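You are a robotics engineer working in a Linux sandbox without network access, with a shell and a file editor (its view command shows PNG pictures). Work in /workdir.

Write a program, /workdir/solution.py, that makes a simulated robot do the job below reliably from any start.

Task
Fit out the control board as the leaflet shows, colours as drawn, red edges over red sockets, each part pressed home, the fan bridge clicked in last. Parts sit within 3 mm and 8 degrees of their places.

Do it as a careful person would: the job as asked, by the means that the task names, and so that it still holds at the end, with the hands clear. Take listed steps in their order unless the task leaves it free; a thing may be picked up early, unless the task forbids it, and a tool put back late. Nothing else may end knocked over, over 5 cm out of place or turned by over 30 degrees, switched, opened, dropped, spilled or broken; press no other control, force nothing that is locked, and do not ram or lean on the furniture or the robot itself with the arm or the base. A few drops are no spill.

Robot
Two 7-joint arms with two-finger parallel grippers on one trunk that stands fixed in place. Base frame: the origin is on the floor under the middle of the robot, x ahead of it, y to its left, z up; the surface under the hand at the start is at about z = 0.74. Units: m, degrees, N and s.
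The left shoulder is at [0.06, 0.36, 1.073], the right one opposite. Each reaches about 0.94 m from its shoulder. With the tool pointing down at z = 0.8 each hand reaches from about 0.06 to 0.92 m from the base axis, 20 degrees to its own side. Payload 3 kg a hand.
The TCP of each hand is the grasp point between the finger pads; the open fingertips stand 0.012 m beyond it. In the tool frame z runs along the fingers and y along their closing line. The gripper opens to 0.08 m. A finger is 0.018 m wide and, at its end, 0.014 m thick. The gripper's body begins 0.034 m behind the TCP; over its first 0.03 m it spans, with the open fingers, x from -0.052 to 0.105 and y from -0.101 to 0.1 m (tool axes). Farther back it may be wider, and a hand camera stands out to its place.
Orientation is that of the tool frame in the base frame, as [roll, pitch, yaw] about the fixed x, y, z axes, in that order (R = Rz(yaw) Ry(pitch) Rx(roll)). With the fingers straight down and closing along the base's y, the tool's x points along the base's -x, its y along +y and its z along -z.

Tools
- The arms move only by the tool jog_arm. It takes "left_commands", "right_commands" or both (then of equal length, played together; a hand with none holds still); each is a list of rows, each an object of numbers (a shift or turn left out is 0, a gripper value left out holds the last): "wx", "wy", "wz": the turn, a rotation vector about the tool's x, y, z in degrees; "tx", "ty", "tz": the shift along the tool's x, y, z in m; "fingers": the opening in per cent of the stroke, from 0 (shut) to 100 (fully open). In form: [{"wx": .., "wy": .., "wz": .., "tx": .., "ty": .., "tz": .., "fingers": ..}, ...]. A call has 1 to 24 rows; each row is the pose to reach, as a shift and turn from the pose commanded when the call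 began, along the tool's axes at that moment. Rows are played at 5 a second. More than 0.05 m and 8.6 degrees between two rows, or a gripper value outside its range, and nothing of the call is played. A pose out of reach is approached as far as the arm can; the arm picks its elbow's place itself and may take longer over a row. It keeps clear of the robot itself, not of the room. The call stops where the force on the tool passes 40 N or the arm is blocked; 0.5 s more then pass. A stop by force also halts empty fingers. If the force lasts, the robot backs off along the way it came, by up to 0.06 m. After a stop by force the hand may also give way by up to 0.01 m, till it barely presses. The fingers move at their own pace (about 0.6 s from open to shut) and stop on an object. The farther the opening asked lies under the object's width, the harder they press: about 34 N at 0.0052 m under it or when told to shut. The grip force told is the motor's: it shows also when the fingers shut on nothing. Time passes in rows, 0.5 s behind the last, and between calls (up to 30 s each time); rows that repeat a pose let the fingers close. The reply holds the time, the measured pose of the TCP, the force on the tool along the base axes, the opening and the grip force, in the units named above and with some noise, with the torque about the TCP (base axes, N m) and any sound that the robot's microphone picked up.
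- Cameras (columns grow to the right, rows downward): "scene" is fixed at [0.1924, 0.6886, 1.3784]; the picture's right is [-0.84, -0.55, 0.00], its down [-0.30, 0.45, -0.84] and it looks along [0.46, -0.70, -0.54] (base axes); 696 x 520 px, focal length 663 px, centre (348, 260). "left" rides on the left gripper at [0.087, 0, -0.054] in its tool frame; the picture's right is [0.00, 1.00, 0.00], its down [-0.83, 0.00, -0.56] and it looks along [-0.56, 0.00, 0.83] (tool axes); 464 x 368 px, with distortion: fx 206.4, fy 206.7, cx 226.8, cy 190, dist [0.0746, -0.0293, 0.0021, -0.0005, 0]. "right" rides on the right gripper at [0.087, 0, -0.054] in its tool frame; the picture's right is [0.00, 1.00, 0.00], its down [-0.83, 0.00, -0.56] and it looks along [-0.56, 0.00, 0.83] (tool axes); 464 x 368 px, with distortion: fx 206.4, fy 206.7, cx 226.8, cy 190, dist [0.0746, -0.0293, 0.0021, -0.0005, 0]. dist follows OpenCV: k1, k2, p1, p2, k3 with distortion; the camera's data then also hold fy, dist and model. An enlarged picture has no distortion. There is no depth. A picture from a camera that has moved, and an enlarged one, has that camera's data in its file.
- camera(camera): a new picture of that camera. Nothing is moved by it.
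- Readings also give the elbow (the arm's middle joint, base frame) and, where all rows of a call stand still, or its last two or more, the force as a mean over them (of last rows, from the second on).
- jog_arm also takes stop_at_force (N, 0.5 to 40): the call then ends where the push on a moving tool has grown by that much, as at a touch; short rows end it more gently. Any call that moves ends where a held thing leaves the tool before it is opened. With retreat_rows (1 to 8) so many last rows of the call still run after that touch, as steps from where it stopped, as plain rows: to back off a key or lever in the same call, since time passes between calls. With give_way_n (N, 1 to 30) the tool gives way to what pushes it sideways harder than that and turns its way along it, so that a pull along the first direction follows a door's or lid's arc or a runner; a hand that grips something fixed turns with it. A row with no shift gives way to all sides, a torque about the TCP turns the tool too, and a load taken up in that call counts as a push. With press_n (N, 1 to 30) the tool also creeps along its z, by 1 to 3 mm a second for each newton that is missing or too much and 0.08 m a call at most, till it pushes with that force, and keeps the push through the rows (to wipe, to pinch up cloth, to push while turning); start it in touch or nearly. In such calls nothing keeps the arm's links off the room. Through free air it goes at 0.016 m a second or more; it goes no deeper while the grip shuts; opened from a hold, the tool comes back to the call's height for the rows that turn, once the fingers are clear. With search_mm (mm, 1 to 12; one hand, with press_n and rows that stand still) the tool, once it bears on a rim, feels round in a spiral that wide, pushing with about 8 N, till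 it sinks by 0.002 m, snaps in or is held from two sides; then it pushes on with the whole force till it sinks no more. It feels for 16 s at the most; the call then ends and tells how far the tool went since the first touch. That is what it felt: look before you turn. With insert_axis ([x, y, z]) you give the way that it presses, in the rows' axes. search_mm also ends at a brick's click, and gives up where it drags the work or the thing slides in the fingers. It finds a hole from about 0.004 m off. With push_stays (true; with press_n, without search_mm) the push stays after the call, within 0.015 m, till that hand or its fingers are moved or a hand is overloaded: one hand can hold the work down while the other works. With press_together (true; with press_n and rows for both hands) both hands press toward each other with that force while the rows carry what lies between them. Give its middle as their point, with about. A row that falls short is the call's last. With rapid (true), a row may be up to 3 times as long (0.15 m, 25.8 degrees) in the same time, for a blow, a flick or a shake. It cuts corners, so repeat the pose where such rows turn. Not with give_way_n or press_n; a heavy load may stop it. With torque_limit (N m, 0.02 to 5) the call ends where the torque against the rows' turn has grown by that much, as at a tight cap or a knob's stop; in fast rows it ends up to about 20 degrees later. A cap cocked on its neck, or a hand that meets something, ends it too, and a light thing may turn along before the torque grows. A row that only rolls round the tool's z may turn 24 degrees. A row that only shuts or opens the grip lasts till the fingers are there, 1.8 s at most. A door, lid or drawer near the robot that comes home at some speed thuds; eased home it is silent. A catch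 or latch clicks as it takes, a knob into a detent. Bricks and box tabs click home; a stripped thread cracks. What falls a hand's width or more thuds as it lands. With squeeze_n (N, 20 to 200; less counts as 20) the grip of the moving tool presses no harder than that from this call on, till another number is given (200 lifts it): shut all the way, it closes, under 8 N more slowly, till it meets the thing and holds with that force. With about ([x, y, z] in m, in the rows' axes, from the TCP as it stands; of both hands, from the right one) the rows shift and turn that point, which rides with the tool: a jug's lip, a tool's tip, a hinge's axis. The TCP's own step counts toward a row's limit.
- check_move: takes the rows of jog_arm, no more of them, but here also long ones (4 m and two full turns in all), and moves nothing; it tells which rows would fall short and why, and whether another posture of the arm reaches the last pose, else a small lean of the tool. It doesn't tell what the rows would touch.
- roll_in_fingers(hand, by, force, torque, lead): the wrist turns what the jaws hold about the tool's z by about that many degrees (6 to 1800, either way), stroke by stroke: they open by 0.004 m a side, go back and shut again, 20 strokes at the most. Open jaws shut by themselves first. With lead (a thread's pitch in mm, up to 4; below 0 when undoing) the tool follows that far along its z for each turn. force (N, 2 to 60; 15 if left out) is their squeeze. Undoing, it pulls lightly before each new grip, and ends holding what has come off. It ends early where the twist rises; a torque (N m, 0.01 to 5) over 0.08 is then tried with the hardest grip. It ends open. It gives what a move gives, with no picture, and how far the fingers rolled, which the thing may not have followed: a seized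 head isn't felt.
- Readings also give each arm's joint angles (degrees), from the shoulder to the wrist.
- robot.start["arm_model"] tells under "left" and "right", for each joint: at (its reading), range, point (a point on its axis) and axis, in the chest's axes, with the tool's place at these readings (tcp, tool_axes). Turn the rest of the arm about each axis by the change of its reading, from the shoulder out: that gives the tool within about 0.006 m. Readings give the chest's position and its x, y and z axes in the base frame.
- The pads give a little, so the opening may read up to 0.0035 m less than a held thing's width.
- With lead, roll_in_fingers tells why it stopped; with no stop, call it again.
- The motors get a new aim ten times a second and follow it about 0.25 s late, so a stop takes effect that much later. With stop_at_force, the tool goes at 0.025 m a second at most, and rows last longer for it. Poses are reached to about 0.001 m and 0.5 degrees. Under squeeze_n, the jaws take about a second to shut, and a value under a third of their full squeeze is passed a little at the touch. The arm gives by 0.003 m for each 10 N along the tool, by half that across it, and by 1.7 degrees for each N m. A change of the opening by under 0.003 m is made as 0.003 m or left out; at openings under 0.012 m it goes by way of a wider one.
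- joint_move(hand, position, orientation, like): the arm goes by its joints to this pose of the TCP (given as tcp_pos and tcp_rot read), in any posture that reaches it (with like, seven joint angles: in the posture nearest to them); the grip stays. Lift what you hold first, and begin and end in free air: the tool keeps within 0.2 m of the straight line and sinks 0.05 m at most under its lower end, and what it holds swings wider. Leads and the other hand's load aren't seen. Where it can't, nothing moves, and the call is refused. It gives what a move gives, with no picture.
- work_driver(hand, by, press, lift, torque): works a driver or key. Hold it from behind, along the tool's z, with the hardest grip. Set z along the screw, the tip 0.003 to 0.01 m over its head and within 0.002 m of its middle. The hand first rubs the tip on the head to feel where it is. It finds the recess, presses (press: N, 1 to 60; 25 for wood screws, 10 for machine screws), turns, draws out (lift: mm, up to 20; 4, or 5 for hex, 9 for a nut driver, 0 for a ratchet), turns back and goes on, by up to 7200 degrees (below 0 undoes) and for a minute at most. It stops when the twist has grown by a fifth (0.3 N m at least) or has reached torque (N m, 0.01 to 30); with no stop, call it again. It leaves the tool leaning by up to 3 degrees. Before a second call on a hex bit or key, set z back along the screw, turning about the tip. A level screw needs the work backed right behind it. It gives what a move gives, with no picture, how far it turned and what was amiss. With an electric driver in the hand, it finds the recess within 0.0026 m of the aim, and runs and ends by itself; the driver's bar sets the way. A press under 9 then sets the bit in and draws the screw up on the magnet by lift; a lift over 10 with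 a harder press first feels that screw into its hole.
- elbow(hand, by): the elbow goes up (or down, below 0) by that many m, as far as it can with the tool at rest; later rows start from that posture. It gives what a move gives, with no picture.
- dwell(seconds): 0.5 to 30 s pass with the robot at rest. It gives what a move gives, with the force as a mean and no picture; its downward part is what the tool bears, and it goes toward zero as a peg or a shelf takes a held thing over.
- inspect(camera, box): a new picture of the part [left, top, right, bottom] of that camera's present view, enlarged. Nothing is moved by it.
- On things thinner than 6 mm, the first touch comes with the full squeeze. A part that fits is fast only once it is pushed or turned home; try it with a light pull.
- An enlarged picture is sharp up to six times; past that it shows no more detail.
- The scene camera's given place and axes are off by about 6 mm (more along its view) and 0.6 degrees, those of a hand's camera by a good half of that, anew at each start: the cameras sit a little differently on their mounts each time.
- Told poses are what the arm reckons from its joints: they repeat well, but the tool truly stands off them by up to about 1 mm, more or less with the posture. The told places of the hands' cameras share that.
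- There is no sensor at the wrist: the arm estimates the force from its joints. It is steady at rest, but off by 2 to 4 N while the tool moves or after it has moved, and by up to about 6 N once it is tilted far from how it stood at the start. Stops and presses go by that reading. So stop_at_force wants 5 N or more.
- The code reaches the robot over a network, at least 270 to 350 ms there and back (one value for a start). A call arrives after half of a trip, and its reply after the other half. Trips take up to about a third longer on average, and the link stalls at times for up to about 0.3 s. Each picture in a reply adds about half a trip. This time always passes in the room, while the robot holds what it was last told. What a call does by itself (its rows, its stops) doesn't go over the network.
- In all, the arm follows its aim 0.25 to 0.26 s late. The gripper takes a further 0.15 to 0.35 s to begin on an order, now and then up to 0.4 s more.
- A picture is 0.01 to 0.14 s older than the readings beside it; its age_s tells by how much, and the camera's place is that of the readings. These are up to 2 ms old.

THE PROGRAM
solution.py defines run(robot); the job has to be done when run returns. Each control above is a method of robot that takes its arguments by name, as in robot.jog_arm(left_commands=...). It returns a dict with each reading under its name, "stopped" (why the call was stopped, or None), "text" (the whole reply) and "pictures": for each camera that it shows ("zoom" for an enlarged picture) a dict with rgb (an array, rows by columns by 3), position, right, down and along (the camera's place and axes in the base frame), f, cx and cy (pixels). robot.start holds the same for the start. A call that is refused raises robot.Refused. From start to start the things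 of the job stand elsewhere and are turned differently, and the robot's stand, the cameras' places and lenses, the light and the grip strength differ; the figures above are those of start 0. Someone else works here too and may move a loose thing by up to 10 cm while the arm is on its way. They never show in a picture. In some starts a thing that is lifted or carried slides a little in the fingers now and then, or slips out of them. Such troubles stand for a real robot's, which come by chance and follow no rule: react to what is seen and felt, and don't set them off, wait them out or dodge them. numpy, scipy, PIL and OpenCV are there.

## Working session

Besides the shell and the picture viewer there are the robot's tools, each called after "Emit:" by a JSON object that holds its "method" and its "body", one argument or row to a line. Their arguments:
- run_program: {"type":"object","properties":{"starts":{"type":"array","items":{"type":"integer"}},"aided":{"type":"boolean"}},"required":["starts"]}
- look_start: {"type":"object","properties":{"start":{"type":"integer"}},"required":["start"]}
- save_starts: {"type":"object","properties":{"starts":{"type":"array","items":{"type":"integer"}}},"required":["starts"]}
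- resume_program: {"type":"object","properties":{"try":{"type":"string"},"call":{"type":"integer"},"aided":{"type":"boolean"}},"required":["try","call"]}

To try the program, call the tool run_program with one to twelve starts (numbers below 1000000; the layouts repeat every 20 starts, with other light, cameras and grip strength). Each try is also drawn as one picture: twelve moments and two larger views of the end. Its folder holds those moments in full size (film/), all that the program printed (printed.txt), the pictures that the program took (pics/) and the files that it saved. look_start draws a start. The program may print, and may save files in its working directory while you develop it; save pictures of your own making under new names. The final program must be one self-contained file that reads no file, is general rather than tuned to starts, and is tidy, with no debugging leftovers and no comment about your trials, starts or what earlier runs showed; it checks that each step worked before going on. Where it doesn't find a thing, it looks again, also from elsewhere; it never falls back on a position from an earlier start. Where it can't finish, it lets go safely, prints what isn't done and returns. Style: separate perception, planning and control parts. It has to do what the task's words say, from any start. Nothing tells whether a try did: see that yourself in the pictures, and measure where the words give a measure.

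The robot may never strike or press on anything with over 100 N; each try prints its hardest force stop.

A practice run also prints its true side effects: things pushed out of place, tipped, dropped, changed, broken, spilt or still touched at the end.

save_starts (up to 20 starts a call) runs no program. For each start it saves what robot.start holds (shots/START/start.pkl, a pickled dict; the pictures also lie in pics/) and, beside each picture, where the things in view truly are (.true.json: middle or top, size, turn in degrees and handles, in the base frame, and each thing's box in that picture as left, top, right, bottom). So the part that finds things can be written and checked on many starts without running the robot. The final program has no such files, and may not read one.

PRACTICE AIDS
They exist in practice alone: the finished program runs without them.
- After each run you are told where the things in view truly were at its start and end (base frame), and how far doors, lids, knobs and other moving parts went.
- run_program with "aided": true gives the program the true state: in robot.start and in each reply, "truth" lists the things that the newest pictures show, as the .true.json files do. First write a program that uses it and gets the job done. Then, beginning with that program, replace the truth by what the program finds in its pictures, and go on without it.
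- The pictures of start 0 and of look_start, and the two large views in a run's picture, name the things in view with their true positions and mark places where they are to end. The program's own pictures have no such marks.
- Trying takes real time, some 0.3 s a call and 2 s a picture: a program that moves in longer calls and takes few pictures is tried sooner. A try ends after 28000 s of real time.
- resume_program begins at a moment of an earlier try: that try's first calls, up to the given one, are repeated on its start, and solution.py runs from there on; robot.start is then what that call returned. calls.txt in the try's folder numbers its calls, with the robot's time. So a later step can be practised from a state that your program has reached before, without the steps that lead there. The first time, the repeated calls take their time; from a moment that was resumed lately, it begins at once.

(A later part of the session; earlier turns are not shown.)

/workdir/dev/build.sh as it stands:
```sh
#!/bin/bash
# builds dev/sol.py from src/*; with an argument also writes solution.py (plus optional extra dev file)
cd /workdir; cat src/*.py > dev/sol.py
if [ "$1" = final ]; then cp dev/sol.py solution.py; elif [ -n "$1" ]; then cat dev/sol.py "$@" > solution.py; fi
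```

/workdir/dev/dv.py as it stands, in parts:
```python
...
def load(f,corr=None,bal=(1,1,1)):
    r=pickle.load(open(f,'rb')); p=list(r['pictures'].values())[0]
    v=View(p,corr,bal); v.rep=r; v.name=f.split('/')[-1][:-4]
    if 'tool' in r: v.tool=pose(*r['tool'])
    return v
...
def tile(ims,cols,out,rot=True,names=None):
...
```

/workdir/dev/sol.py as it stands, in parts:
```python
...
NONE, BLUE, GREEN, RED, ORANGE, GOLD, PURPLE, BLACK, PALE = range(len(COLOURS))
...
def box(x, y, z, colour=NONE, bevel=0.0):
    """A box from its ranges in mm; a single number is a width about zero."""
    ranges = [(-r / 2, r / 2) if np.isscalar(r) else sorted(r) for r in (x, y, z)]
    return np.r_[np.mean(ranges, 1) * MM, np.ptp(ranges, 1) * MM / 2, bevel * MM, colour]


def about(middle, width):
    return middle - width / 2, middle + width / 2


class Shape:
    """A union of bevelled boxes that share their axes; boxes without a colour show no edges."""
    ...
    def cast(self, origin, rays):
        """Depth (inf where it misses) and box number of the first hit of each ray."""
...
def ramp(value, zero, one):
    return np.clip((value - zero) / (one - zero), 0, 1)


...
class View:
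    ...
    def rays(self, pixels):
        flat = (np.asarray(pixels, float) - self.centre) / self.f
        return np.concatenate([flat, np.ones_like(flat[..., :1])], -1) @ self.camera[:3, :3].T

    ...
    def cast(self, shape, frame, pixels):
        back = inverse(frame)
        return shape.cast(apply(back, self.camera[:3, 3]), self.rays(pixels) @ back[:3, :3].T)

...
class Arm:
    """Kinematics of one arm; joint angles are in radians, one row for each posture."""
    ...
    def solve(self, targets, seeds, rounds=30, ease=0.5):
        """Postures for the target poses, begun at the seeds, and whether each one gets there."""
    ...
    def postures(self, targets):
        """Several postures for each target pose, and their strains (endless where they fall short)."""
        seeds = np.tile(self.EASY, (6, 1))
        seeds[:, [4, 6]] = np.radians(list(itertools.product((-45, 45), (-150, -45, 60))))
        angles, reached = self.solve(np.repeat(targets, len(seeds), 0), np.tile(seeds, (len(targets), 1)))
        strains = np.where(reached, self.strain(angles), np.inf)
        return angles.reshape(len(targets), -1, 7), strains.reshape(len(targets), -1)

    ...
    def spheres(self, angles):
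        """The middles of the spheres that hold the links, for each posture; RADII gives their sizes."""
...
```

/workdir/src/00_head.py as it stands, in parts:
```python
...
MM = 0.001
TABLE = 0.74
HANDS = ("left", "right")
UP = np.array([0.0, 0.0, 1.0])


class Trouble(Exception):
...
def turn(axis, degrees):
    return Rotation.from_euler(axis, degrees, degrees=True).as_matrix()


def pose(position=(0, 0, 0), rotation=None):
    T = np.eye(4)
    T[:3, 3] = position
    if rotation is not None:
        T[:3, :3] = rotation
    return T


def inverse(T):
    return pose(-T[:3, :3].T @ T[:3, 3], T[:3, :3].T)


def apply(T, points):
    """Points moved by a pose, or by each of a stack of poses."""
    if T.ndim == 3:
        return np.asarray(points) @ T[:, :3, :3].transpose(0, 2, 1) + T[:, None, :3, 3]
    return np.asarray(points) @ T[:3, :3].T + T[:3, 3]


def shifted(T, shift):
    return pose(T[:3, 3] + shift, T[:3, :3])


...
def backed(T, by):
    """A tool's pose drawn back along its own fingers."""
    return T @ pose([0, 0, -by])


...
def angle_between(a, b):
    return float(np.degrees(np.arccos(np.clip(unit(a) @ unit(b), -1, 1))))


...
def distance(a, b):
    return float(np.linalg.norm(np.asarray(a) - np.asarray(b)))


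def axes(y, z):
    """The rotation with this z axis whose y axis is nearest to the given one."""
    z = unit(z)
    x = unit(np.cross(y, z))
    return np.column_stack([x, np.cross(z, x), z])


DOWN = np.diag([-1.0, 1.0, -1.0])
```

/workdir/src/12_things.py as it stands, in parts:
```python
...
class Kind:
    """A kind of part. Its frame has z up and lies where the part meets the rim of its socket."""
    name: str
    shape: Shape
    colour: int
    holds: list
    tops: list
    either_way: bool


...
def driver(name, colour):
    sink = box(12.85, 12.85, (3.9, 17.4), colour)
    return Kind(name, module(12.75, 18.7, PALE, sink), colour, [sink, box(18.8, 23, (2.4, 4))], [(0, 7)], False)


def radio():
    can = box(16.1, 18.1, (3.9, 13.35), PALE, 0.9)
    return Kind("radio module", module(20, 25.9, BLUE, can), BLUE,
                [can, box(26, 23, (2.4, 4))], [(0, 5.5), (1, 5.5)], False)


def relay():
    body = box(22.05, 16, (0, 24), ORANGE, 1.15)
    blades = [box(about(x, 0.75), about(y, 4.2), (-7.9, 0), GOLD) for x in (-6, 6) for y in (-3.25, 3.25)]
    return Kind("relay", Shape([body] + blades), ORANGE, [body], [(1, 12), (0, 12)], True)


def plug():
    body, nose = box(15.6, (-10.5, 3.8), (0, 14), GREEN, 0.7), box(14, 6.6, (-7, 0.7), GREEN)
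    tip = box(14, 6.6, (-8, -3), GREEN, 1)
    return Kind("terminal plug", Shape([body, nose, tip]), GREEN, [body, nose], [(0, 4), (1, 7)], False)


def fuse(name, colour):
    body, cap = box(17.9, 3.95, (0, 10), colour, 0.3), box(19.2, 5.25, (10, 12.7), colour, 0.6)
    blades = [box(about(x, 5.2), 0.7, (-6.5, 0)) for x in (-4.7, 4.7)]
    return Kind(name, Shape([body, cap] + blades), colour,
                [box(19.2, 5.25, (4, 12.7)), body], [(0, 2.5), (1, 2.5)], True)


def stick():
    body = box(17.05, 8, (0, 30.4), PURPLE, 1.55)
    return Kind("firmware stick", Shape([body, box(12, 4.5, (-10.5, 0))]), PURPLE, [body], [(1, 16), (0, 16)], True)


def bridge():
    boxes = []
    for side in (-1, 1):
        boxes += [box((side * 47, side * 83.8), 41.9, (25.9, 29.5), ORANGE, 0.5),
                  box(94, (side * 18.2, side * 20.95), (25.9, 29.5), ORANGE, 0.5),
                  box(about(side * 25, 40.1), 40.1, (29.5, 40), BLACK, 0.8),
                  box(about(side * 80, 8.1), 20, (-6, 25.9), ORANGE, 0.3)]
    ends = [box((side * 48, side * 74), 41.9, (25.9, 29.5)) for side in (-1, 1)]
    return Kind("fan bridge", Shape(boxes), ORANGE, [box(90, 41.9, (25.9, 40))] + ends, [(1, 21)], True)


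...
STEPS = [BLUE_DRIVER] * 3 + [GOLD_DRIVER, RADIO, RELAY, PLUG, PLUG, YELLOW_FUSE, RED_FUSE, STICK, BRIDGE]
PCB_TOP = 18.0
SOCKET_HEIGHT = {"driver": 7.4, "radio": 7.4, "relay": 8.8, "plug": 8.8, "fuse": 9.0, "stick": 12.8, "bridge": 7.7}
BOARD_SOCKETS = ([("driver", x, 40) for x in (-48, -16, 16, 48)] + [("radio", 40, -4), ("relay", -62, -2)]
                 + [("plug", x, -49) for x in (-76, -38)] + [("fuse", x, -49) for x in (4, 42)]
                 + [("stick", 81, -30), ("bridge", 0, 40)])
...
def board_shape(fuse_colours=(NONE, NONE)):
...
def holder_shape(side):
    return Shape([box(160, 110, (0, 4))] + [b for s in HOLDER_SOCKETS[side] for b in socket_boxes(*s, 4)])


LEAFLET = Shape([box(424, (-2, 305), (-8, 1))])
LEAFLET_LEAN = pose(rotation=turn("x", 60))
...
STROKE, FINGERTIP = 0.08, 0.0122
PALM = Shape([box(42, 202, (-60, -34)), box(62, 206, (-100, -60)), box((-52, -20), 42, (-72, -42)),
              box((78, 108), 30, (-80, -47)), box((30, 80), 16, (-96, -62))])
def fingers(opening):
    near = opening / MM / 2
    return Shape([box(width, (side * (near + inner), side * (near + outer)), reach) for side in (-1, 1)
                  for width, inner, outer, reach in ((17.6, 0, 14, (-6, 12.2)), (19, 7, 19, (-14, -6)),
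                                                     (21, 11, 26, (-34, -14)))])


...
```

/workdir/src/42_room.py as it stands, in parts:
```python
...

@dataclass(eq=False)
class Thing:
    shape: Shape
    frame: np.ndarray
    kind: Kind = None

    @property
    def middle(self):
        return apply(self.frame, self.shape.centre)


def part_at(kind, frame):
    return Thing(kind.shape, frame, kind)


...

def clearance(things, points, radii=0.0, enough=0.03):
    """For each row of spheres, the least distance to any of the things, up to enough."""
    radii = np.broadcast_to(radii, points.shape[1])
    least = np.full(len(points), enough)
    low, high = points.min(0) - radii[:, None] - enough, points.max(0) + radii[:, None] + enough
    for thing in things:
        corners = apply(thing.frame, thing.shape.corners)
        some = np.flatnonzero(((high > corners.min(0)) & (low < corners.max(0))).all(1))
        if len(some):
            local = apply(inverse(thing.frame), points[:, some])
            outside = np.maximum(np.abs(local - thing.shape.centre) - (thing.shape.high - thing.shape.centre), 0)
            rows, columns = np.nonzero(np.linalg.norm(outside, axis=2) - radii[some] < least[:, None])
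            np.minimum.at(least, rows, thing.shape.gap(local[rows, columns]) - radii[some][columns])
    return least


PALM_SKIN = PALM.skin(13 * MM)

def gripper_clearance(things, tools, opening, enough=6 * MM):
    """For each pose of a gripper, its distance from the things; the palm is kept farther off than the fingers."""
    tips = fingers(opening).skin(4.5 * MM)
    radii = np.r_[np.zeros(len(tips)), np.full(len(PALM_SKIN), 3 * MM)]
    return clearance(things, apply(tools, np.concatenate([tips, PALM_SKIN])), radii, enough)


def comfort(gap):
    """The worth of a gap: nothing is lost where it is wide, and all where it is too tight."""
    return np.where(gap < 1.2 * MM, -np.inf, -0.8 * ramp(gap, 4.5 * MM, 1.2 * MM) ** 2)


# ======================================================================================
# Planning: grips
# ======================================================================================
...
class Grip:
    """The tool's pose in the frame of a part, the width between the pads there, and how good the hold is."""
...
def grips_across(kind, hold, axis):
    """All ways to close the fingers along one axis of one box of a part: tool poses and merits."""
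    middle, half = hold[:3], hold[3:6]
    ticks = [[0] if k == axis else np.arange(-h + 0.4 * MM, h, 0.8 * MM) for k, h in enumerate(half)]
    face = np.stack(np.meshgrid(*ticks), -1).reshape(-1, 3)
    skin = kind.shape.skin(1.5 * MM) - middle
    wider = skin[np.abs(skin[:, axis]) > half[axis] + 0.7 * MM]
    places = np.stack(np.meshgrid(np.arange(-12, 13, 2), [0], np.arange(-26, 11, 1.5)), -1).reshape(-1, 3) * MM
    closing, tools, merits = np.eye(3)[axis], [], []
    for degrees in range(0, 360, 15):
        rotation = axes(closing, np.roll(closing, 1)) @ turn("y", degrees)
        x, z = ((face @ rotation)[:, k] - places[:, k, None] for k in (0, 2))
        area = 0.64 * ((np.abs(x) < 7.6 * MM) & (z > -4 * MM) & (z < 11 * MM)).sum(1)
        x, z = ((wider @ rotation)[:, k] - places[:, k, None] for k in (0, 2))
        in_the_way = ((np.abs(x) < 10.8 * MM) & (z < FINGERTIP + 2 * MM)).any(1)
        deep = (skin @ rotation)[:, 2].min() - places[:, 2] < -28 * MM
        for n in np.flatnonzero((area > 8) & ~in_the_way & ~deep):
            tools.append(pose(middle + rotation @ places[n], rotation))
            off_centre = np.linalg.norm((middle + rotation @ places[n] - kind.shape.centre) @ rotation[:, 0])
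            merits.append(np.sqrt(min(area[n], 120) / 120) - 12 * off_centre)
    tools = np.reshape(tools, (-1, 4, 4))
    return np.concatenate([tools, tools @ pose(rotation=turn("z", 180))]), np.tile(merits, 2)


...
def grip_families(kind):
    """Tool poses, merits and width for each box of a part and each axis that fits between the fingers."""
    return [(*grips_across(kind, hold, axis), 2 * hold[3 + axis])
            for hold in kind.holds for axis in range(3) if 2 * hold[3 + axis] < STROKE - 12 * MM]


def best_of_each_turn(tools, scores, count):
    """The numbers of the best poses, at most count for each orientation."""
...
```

```bash
cd /workdir; python - <<'E'
p='src/42_room.py'; s=open(p).read()
i=s.index('def gripper_clearance'); j=s.index('def comfort')
s=s[:i]+'''def gripper_clearance(things, tools, opening, enough=6 * MM):
    """For each pose of a gripper, its distance from the things; the palm is kept farther off than the fingers."""
    skin = fingers(opening).skin(4.5 * MM)
    radii = np.r_[np.zeros(len(skin)), np.full(len(PALM_SKIN), 3 * MM)]
    return clearance(things, apply(tools, np.concatenate([skin, PALM_SKIN])), radii, enough)


def tip_clearance(things, tools, opening):
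    """The same for the fingertips alone, which is quicker."""
    tips = Shape(fingers(opening).boxes[::3])
    return clearance(things, apply(tools, tips.skin(6.2 * MM)), enough=5 * MM)


'''+s[j:]
s=s.replace('''    tools = np.reshape(tools, (-1, 4, 4))
    return np.concatenate([tools, tools @ pose(rotation=turn("z", 180))]), np.tile(merits, 2)
''','''    return np.reshape(tools, (-1, 4, 4)), np.array(merits)
''')
s=s.replace('''    @property
    def opening(self):
        return max(self.width + 7 * MM, 14 * MM)
''','''    @property
    def opening(self):
        return opening_for(self.width)


def opening_for(width):
    return max(width + 7 * MM, 14 * MM)
''')
s+='''

def lean_of(tools):
    """How far tools point away from straight down, in degrees."""
    return np.degrees(np.arccos(np.clip(-tools[..., 2, 2], -1, 1)))


def seen_from(frame, things):
    return [Thing(thing.shape, inverse(frame) @ thing.frame) for thing in things]


def clear_grips(kind, rate, things, count=1):
    """The best grips of each orientation that keep clear of things given in the part's frame.

    rate(tools) gives what each pose is worth besides its hold and its room.
    """
    found = []
    for tools, merits, width in grip_families(kind):
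        merits = merits + rate(tools)
        tools, merits = tools[np.isfinite(merits)], merits[np.isfinite(merits)]
        if len(tools) == 0:
            continue
        chosen = best_of_each_turn(tools, merits + comfort(tip_clearance(things, tools, opening_for(width))), count + 2)
        if chosen:
            tools, merits = np.concatenate([tools[chosen], tools[chosen] @ HALF_TURN]), np.tile(merits[chosen], 2)
            gaps = [gripper_clearance(things, tools, opening) for opening in (width, opening_for(width))]
            merits = merits + comfort(np.minimum(*gaps))
            found += [Grip(tools[n], width, merits[n]) for n in best_of_each_turn(tools, merits, count)]
    return sorted(found, key=lambda grip: -grip.merit)
'''
open(p,'w').write(s)
p='src/00_head.py'; s=open(p).read()
s=s.replace("DOWN = np.diag([-1.0, 1.0, -1.0])\n","DOWN = np.diag([-1.0, 1.0, -1.0])\nHALF_TURN = np.diag([-1.0, -1.0, 1.0, 1.0])\n")
s=s.replace('HANDS = ("left", "right")\n','HANDS = ("left", "right")\nOTHER = {"left": "right", "right": "left"}\nSIDE = {"left": 1, "right": -1}\n')
open(p,'w').write(s)
p='src/12_things.py'; s=open(p).read()
s=s.replace("    tops: list\n","")
s=s.replace(", [(0, 7)], False)",", False)").replace('''BLUE,
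                [can, box(26, 23, (2.4, 4))], [(0, 5.5), (1, 5.5)], False)''','''BLUE, [can, box(26, 23, (2.4, 4))], False)''')
s=s.replace(", [(1, 12), (0, 12)], True)",", True)").replace(", [(0, 4), (1, 7)], False)",", False)").replace('''colour,
                [box(19.2, 5.25, (4, 12.7)), body], [(0, 2.5), (1, 2.5)], True)''','''colour, [box(19.2, 5.25, (1, 12.7))], True)''')
s=s.replace(", [(1, 16), (0, 16)], True)",", True)").replace(" + ends, [(1, 21)], True)"," + ends, True)")
open(p,'w').write(s)
E
cat > src/30_scene.py <<'E'


# ======================================================================================
# Perception: what is known of the table
# ======================================================================================

@dataclass(eq=False)
class Thing:
    shape: Shape
    frame: np.ndarray
    kind: Kind = None

    @property
    def middle(self):
        return apply(self.frame, self.shape.centre)


def part_at(kind, frame):
    return Thing(kind.shape, frame, kind)


def gripper_at(tool, opening):
    return [Thing(fingers(opening), tool), Thing(PALM, tool)]


@dataclass
class Scene:
    board: Thing = None
    leaflet: Thing = None
    holders: list = field(default_factory=list)
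    loose: list = field(default_factory=list)
    seated: list = field(default_factory=list)

    def things(self, without=None):
        known = [self.board, self.leaflet] + self.holders + self.loose + self.seated
        return [thing for thing in known if thing is not None and thing is not without]

    def obstacles(self, without=None):
        if self.board is None:
            return [Thing(TABLE_TOP, pose([0, 0, TABLE]))]
        return [Thing(shape, pose([*self.board.frame[:2, 3], TABLE])) for shape in (TABLE_TOP, WALLS)] + [
            Thing(CAPACITORS, self.board.frame)] + self.things(without)

    def socket(self, number):
        """The frame of a part that sits in this socket."""
        name, x, y = BOARD_SOCKETS[number]
        return self.board.frame @ pose(np.array([x, y, PCB_TOP + SOCKET_HEIGHT[name]]) * MM)
E
python - <<'E'
p='/workdir/src/42_room.py'; s=open(p).read()
i=s.index('@dataclass(eq=False)\nclass Thing'); j=s.index('def clearance')
s=s[:i]+s[j:]
open(p,'w').write(s)
p='/workdir/src/12_things.py'; s=open(p).read()
s=s.replace("LEAFLET = Shape(","""CAPACITORS = Shape([box(about(x, 7), about(19, 7), (PCB_TOP, PCB_TOP + 9)) for x in (-64, -32, 0, 32, 64)])
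TABLE_TOP = Shape([box(3000, 3000, (-200, 0))])
WALLS = Shape([box(3000, (-900, -590), (0, 1500)), box((420, 900), 3000, (0, 1500))])
LEAFLET = Shape(""")
open(p,'w').write(s)
E
cat > src/44_plan.py <<'E'


# ======================================================================================
# Planning: picks, hand-overs and routes
# ======================================================================================

HOVER = 0.07
STRAIN_COST = 0.12


@dataclass
class Stance:
    """A pose of a hand, with the postures there and at HOVER behind it."""
    hand: str
    tool: np.ndarray
    posture: np.ndarray
    hover: np.ndarray
    strain: float


@dataclass
class Meeting:
    """Where one hand shows a part and the other takes it from its top."""
    giver: Stance
    taker: Stance
    top: Grip
    merit: float


@dataclass
class Pick:
    stance: Stance
    grip: Grip
    merit: float


def upright_worth(limit, cost):
    """Rates tool poses in a part's frame by how straight they come down on its top."""
    return lambda tools: np.where(lean_of(tools) < limit, -cost * lean_of(tools) / 15, -np.inf)


class Planner:
    def __init__(self, arms, scene):
        self.arms, self.scene = arms, scene

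    def stances(self, hand, tools, things):
        """For each pose, the easiest stance whose links keep clear of the things, or None."""
        arm, tools = self.arms[hand], np.array(tools)
        angles, strains = arm.postures(tools)
        gaps = clearance(things, arm.spheres(angles.reshape(-1, 7)), arm.RADII).reshape(strains.shape)
        strains = np.where(gaps > 5 * MM, strains + 2 * ramp(gaps, 0.03, 0), np.inf)
        rows, best = np.arange(len(tools)), strains.argmin(1)
        hovers, reached = arm.solve(backed(tools, HOVER), angles[rows, best], 14, 0.1)
        reached &= np.isfinite(strains[rows, best]) & (clearance(things, arm.spheres(hovers), arm.RADII) > 5 * MM)
        return [Stance(hand, tools[n], angles[n, best[n]], hovers[n], strains[n, best[n]]) if reached[n] else None
                for n in rows]

    def seats(self, kind, socket):
        frame = self.scene.socket(socket)
        return [frame, frame @ HALF_TURN] if kind.either_way else [frame]

    def seating(self, hand, kind, grip, socket):
        """The easiest stance that sets a part held like this into its socket, or None."""
        if lean_of(grip.tool) > 34 or abs(grip.tool[2, 1]) > 0.2:
            return None
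        things = self.scene.obstacles()
        tools = np.array([seat @ grip.tool for seat in self.seats(kind, socket)])
        tools = tools[gripper_clearance(things, tools, grip.width + 3 * MM) > 0.3 * MM]
        found = [stance for stance in self.stances(hand, tools, things) if stance] if len(tools) else []
        return min(found, key=lambda stance: stance.strain, default=None)

    def tops(self, kind, socket):
        """The grips straight from above with which a part can be seated."""
        def rate(tools):
            off_centre = np.abs(((tools[:, :3, 3] - kind.shape.centre) * tools[:, :3, 0]).sum(1))
            return np.where(off_centre < 1.1 * MM, upright_worth(1, 0)(tools), -np.inf)
        found = clear_grips(kind, rate, seen_from(self.scene.socket(socket), self.scene.obstacles()), 5)
        return [grip for grip in found if grip.merit > found[0].merit - 0.5]

    def meeting(self, hand, grip, top):
        """The easiest place and orientation for passing a part to the other hand, or None."""
        giving, taking = grip.tool[:3, 2], top.tool[:3, 2]
        own = axes(giving + taking + 1e-3 * top.tool[:3, 0], giving - taking)
        across = axes(-UP, [0, -SIDE[hand], 0])
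        turns = [turn("zx", (yaw, pitch)) @ across @ turn("z", roll) @ own.T for roll in range(0, 360, 30)
                 for yaw, pitch in ((0, 0), (25, 0), (-25, 0), (0, 20), (0, -20))]
        things, found = self.scene.obstacles(), []
        for x, y, height in ((-0.17, -0.04, 0.13), (-0.17, -0.07, 0.2), (-0.05, -0.1, 0.27)):
            place = apply(self.scene.board.frame, [x, y, height])
            frames = np.array([pose(place, rotation) for rotation in turns])
            for held, back in ((grip, 0), (grip, HOVER), (top, 0), (top, HOVER)):
                frames = frames[gripper_clearance(things, backed(frames @ held.tool, back), STROKE, 0.03) > 0.025]
            if len(frames):
                pairs = zip(self.stances(hand, frames @ grip.tool, things),
                            self.stances(OTHER[hand], frames @ top.tool, things))
                found += [Meeting(giver, taker, top, -STRAIN_COST * (giver.strain + taker.strain) - height)
                          for giver, taker in pairs if giver and taker]
            if any(meeting.merit > -0.7 for meeting in found):
                break
        return max(found, key=lambda meeting: meeting.merit, default=None)

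    def handover(self, hand, kind, grip, socket):
        """The best way to pass a part that is held like this on to the other hand, or None."""
        tops = self.tops(kind, socket)
        giver = gripper_at(grip.tool, grip.width)[:1] + gripper_at(grip.tool, grip.opening)
        rated = [(top.merit + comfort(0.8 * MM + min(gripper_clearance(giver, top.tool[None], opening)[0]
                                                     for opening in (top.width, top.opening))), top) for top in tops]
        scores = np.array([score for score, _ in rated])
        found = []
        for n in best_of_each_turn(np.array([top.tool for top in tops]), scores, 1):
            if found and scores[n] < max(merit for merit, _ in found) + 0.4:
                break
            seating = self.seating(OTHER[hand], kind, tops[n], socket)
            meeting = seating and self.meeting(hand, grip, tops[n])
            if meeting:
                found.append((scores[n] + meeting.merit - STRAIN_COST * seating.strain, meeting))
        return max(found, key=lambda pair: pair[0], default=(0, None))[1]

    def picks(self, part, grips):
        """The grips that a hand can reach, the best first."""
        things, found = self.scene.obstacles(part), []
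        for hand in HANDS if grips else ():
            stances = self.stances(hand, [part.frame @ grip.tool for grip in grips], things)
            found += [Pick(stance, grip, grip.merit - STRAIN_COST * stance.strain)
                      for stance, grip in zip(stances, grips) if stance]
        return sorted(found, key=lambda pick: -pick.merit)

    def from_above(self, part):
        """Rates tool poses in a part's frame by how straight they come down on the table."""
        def rate(tools):
            lean = lean_of(part.frame @ tools)
            return np.where(lean < 58, -0.25 * (lean / 45) ** 2, -np.inf)
        return rate

    def direct_pick(self, part, socket):
        """The best pick after which the same hand can seat the part, or None."""
        around, found = seen_from(part.frame, self.scene.obstacles(part)), []
        for seat in self.seats(part.kind, socket):
            grips = clear_grips(part.kind, lambda tools: self.from_above(part)(tools) + upright_worth(31, 0.15)(tools),
                                around + seen_from(seat, self.scene.obstacles(part)))
            for pick in self.picks(part, grips[:16])[:6]:
                seating = self.seating(pick.stance.hand, part.kind, pick.grip, socket)
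                if seating:
                    found.append(Pick(pick.stance, pick.grip, pick.merit - STRAIN_COST * seating.strain))
        return max(found, key=lambda pick: pick.merit, default=None)

    def passing_pick(self, part, socket):
        """The best pick after which the other hand can take the part over, or None."""
        around, grips = seen_from(part.frame, self.scene.obstacles(part)), []
        for top in self.tops(part.kind, socket):
            def rate(tools):
                between = np.degrees(np.arccos(np.clip(tools[:, :3, 2] @ top.tool[:3, 2], -1, 1)))
                return np.where(between > 85, top.merit, -np.inf) + self.from_above(part)(tools)
            taker = gripper_at(top.tool, top.width)[:1] + gripper_at(top.tool, top.opening)
            grips += clear_grips(part.kind, rate, around + taker)
        if not grips:
            return None
        chosen = best_of_each_turn(np.array([grip.tool for grip in grips]), np.array([g.merit for g in grips]), 1)
        for pick in self.picks(part, [grips[n] for n in chosen[:16]])[:5]:
            if self.handover(pick.stance.hand, part.kind, pick.grip, socket):
                return pick
        return None
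E
cd dev; ./build.sh; cat > t12.py <<'E'
from dv import *
from multiprocessing import Pool
cal0=pickle.load(open('calib0.pkl','rb')); P=pickle.load(open('parts.pkl','rb')); KN={k.name:k for k in STEPS}
def yaw(T): return np.degrees(np.arctan2(T[1,0],T[0,0]))
def world(s):
    st=pickle.load(open(f'../shots/{s}/start.pkl','rb')); chest=pose(st['chest position'],np.transpose(st['chest axes']))
    arms={h:Arm(st['arm_model'][h],chest) for h in HANDS}
    T=list(pickle.load(open(f'../data/{s}/truth.pkl','rb')).values()); tr=[t for t in T if t['name']=='leaflet'][0]
    B=cal0[s,'right'][1]; sc=Scene(Thing(board_shape((RED,GOLD)),pose([*B[:2,3],TABLE],turn('z',yaw(B)))),Thing(LEAFLET,pose([*tr['centre'][:2],0.74],turn('z',tr['yaw']))@pose([0,-0.0975,0])@LEAFLET_LEAN))
    for h in HANDS:
        t=[t for t in T if t['name']=='parts holder' and (t['size'][2]<0.015)==(h=='left')][0]
        sc.holders.append(Thing(holder_shape(h),pose([*t['centre'][:2],TABLE],turn('z',t['yaw']))))
    for r in P:
        if r[0]==s:
            k=KN[r[2]]; F=r[8]; low=apply(F,k.shape.corners)[:,2].min()-TABLE
            if low<0.003: F=shifted(F,[0,0,-low])
            sc.loose.append(part_at(k,F))
    return arms,sc
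SOCK=[0,1,3,2,4,5,6,7,9,8,10,11]
def desc(p,part):
    g=p.grip; return f'{p.stance.hand[0]} w{g.width*1000:.0f} lean{lean_of(p.stance.tool):.0f} own{lean_of(g.tool):.0f} m{g.merit:.2f} st{p.stance.strain:.1f}'
def one(s):
    arms,sc=world(s); pl=Planner(arms,sc); out=[]
    for k,n in zip(STEPS,SOCK):
        part=[p for p in sc.loose if p.kind is k][0]; t0=time.time(); o=f'{s:2d} {k.name[:12]:12s} tilt{angle_between(part.frame[:3,2],UP):4.0f} '
        p=pl.direct_pick(part,n)
        if p: o+='DIRECT '+desc(p,part)
        else:
            p=pl.passing_pick(part,n)
            if p:
                sc.loose.remove(part); m=pl.handover(p.stance.hand,k,p.grip,n); sc.loose.append(part)
                o+='PASS '+desc(p,part)+f' | top w{m.top.width*1000:.0f} ax{np.abs(m.top.tool[:3,1]).argmax()} tip{(m.top.tool[2,3]-FINGERTIP)*1000:.1f} m{m.top.merit:.2f} z{m.giver.tool[2,3]:.2f} st{m.giver.strain:.1f},{m.taker.strain:.1f}'
            else: o+='NONE axes z %s at %s'%(part.frame[2,:3],apply(inverse(sc.board.frame),part.middle).round(3).tolist())
        out.append(o+' t%.1f'%(time.time()-t0)); sc.loose.remove(part); sc.seated.append(part_at(k,sc.socket(n)))
    return out
if __name__=='__main__':
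    for oo in Pool(2).map(one,eval(sys.argv[1])): print('\n'.join(oo))
E
OMP_NUM_THREADS=1 python t12.py "[0,1]"
```

```text
 0 blue stepper tilt 106 PASS l w23 lean1 own105 m1.18 st0.2 | top w13 ax0 tip6.4 m1.00 z0.88 st0.4,0.6 t1.7
 0 blue stepper tilt 106 NONE axes z [ 0.96  0.   -0.28] at [-0.073, -0.098, 0.009] t0.5
 0 blue stepper tilt  59 NONE axes z [ 0.86 -0.    0.52] at [0.119, 0.055, 0.012] t0.2
 0 gold stepper tilt 106 PASS l w23 lean1 own105 m0.90 st0.3 | top w13 ax1 tip10.9 m0.63 z0.87 st0.4,0.6 t1.6
 0 radio module tilt   0 DIRECT r w18 lean0 own0 m0.82 st0.2 t0.7
 0 relay        tilt   1 DIRECT l w22 lean1 own0 m1.00 st0.2 t1.1
 0 terminal plu tilt  91 PASS l w16 lean1 own90 m0.66 st0.1 | top w14 ax1 tip8.8 m0.60 z0.88 st0.3,0.6 t1.3
 0 terminal plu tilt  90 PASS r w16 lean0 own90 m0.97 st0.4 | top w14 ax1 tip8.8 m0.60 z0.87 st0.5,0.4 t1.1
 0 yellow fuse  tilt   0 DIRECT r w5 lean0 own0 m0.91 st0.2 t0.9
 0 red fuse     tilt   1 DIRECT r w5 lean1 own0 m0.94 st0.1 t0.9
 0 firmware sti tilt   0 DIRECT r w17 lean0 own0 m1.00 st0.1 t1.0
 0 fan bridge   tilt   0 DIRECT r w42 lean0 own0 m1.00 st0.3 t1.9
 1 blue stepper tilt 105 NONE axes z [ 0.96 -0.   -0.26] at [-0.225, -0.062, 0.009] t1.0
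 1 blue stepper tilt 107 NONE axes z [ 0.96  0.01 -0.29] at [-0.154, 0.104, 0.01] t0.6
 1 blue stepper tilt 106 PASS r w23 lean1 own105 m1.18 st0.4 | top w13 ax0 tip6.4 m1.00 z0.87 st0.5,0.7 t1.6
 1 gold stepper tilt 107 PASS r w23 lean17 own90 m1.08 st0.6 | top w13 ax1 tip9.4 m0.88 z0.87 st0.4,0.4 t1.1
 1 radio module tilt   1 DIRECT r w18 lean1 own0 m0.82 st0.3 t0.7
 1 relay        tilt  90 PASS l w22 lean0 own90 m1.71 st0.1 | top w22 ax0 tip13.8 m1.00 z0.87 st0.5,0.4 t1.8
 1 terminal plu tilt  90 NONE axes z [-0.01  1.   -0.  ] at [-0.208, 0.081, 0.007] t1.0
 1 terminal plu tilt  90 PASS l w16 lean0 own90 m0.96 st0.4 | top w14 ax1 tip8.8 m0.60 z0.87 st0.4,0.5 t1.3
 1 yellow fuse  tilt   1 DIRECT l w5 lean1 own0 m0.91 st0.7 t0.9
 1 red fuse     tilt   0 DIRECT r w5 lean0 own0 m0.88 st0.4 t0.8
 1 firmware sti tilt   1 DIRECT r w17 lean1 own0 m1.00 st0.9 t1.0
 1 fan bridge   tilt   0 DIRECT r w42 lean0 own0 m0.05 st0.3 t1.8
```

```bash
cd /workdir/dev; OMP_NUM_THREADS=1 python t12.py "range(20)" > o12.txt; grep -c PASS o12.txt; grep -c DIRECT o12.txt; grep NONE o12.txt | cut -c1-110; grep bridge o12.txt | awk '{print $1,$7,$9,$10,$11,$12}' | tr '\n' ';'
```

```text
0
0multiprocessing.pool.RemoteTraceback: 
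"""
Traceback (most recent call last):
  File "/workdir/dev/t12.py", line 29, in one
    p=pl.passing_pick(part,n)
  File "/workdir/dev/sol.py", line 1307, in passing_pick
    if self.handover(pick.stance.hand, part.kind, pick.grip, socket):
       ~~~~~~~~~~~~~^^^^^^^^^^^^^^^^^^^^^^^^^^^^^^^^^^^^^^^^^^^^^^^^
  File "/workdir/dev/sol.py", line 1261, in handover
    meeting = seating and self.meeting(hand, grip, tops[n])
                          ~~~~~~~~~~~~^^^^^^^^^^^^^^^^^^^^^
  File "/workdir/dev/sol.py", line 1239, in meeting
    frames = frames[gripper_clearance(things, backed(frames @ held.tool, back), STROKE, 0.03) > 0.025]
                    ~~~~~~~~~~~~~~~~~^^^^^^^^^^^^^^^^^^^^^^^^^^^^^^^^^^^^^^^^^^^^^^^^^^^^^^^^
  File "/workdir/dev/sol.py", line 1046, in gripper_clearance
    return clearance(things, apply(tools, np.concatenate([skin, PALM_SKIN])), radii, enough)
  File "/workdir/dev/sol.py", line 1027, in clearance
    low, high = points.min(0) - radii[:, None] - enough, points.max(0) + radii[:, None] + enough
                ~~~~~~~~~~^^^
ValueError: zero-size array to reduction operation minimum which has no identity
"""

The above exception was the direct cause of the following exception:

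Traceback (most recent call last):
  File "/workdir/dev/t12.py", line 37, in <module>
    for oo in Pool(2).map(one,eval(sys.argv[1])): print('\n'.join(oo))
              ~~~~~~~~~~~^^^^^^^^^^^^^^^^^^^^^^^
ValueError: zero-size array to reduction operation minimum which has no identity
```

```bash
cd /workdir; python - <<'E'
p='src/42_room.py'; s=open(p).read()
s=s.replace("    least = np.full(len(points), enough)\n","    least = np.full(len(points), enough)\n    if len(points) == 0:\n        return least\n")
open(p,'w').write(s)
E
cd dev; ./build.sh; OMP_NUM_THREADS=1 python t12.py "range(20)" > o12.txt; grep -c PASS o12.txt; grep -c DIRECT o12.txt; grep NONE o12.txt | cut -c1-110; grep bridge o12.txt | awk '{print $1,$7,$9,$10,$11,$12}' | tr '\n' ';'
```

```text
119
103
 0 blue stepper tilt 106 NONE axes z [ 0.96  0.   -0.28] at [-0.073, -0.098, 0.009] t0.5
 0 blue stepper tilt  59 NONE axes z [ 0.86 -0.    0.52] at [0.119, 0.055, 0.012] t0.2
 1 blue stepper tilt 105 NONE axes z [ 0.96 -0.   -0.26] at [-0.225, -0.062, 0.009] t0.6
 1 blue stepper tilt 107 NONE axes z [ 0.96  0.01 -0.29] at [-0.154, 0.104, 0.01] t0.5
 1 terminal plu tilt  90 NONE axes z [-0.01  1.   -0.  ] at [-0.208, 0.081, 0.007] t0.7
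 2 blue stepper tilt 106 NONE axes z [ 0.96  0.   -0.28] at [-0.19, 0.102, 0.009] t0.9
 2 blue stepper tilt 107 NONE axes z [ 0.96 -0.   -0.29] at [0.326, -0.066, 0.013] t1.7
 3 gold stepper tilt  63 NONE axes z [ 0.89 -0.03  0.46] at [0.025, 0.085, 0.012] t0.7
 6 blue stepper tilt 106 NONE axes z [ 0.96  0.   -0.28] at [-0.026, 0.096, 0.009] t0.5
 9 blue stepper tilt 106 NONE axes z [ 0.96  0.01 -0.28] at [0.162, -0.001, 0.009] t1.6
11 blue stepper tilt 106 NONE axes z [ 0.96 -0.   -0.27] at [-0.207, -0.047, 0.009] t0.5
11 relay        tilt  90 NONE axes z [0.01 1.   0.01] at [-0.047, 0.099, 0.008] t0.9
15 relay        tilt  90 NONE axes z [ 0.    1.   -0.01] at [-0.098, 0.129, 0.008] t1.1
15 terminal plu tilt  90 NONE axes z [ 0.  1. -0.] at [-0.024, 0.13, 0.007] t0.8
17 blue stepper tilt 106 NONE axes z [ 0.96  0.   -0.28] at [-0.086, -0.099, 0.009] t0.3
17 terminal plu tilt  90 NONE axes z [-0.  1.  0.] at [0.084, 0.111, 0.007] t0.8
18 blue stepper tilt 107 NONE axes z [ 0.96 -0.01 -0.29] at [0.198, 0.019, 0.01] t1.5
18 gold stepper tilt  70 NONE axes z [0.94 0.   0.34] at [-0.125, -0.053, 0.01] t0.3
0 r lean0 own0 m1.00 st0.3;1 r lean0 own0 m0.05 st0.3;2 r lean0 own0 m1.00 st0.2;3 r lean0 own0 m1.00 st0.2;4 r lean0 own0 m1.00 st0.1;5 r lean0 own0 m1.00 st0.1;6 r lean0 own0 m1.00 st0.1;7 r lean0 own0 m1.00 st0.1;8 r lean0 own0 m1.00 st0.1;9 r lean15 own15 m0.82 st0.3;10 r lean0 own0 m1.00 st0.1;11 r lean0 own0 m1.00 st0.1;12 r lean0 own0 m1.00 st0.1;13 r lean0 own0 m1.00 st0.2;14 r lean0 own0 m1.00 st0.2;15 r lean15 own15 m-1.46 st0.2;16 r lean15 own15 m0.82 st0.3;17 r lean0 own0 m1.00 st0.2;18 r lean1 own0 m1.00 st0.3;19 r lean0 own0 m1.00 st0.3;
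```

```bash
cd /workdir/dev; cat > t13.py <<'E'
from t12 import *
import re
ims=[];names=[]
for line in open('o12.txt'):
    if 'NONE' not in line: continue
    s=int(line[:2]); at=np.array(eval(line[line.index('at [')+3:line.rindex(']')+1])); arms,sc=world(s)
    part=min(sc.loose,key=lambda p:distance(apply(inverse(sc.board.frame),p.middle),at))
    # top-down height render
    n=240; g=(np.arange(n)-n/2)*0.5*MM; X,Y=np.meshgrid(g,-g); C=sc.board.frame@pose([at[0],at[1],0])
    Pt=apply(C,np.stack([X,Y,0*X],-1).reshape(-1,3)); eye=apply(C,[0,0,3.0]); rays=Pt-eye; best=np.ones(n*n); col=np.full((n*n,3),200.)
    pal=np.array([[130,130,130],[220,80,20],[40,170,40],[30,30,220],[20,120,240],[30,200,230],[180,40,130],[40,40,40],[245,245,245]],float)
    for t in sc.things():
        b=inverse(t.frame); d,k=t.shape.cast(apply(b,eye),rays@b[:3,:3].T); m=d<best; best[m]=d[m]; col[m]=pal[t.shape.colour[k[m]]]
    h=(1-best)*3; im=np.clip(col*(0.75+np.clip(h,0,0.03)[:,None]*14),0,255).reshape(n,n,3).astype(np.uint8); ims.append(im); names.append(f'{s} {part.kind.name[:9]}')
tile(ims,6,'a',False,names)
E
python t13.py
```

```text
(no output)
```

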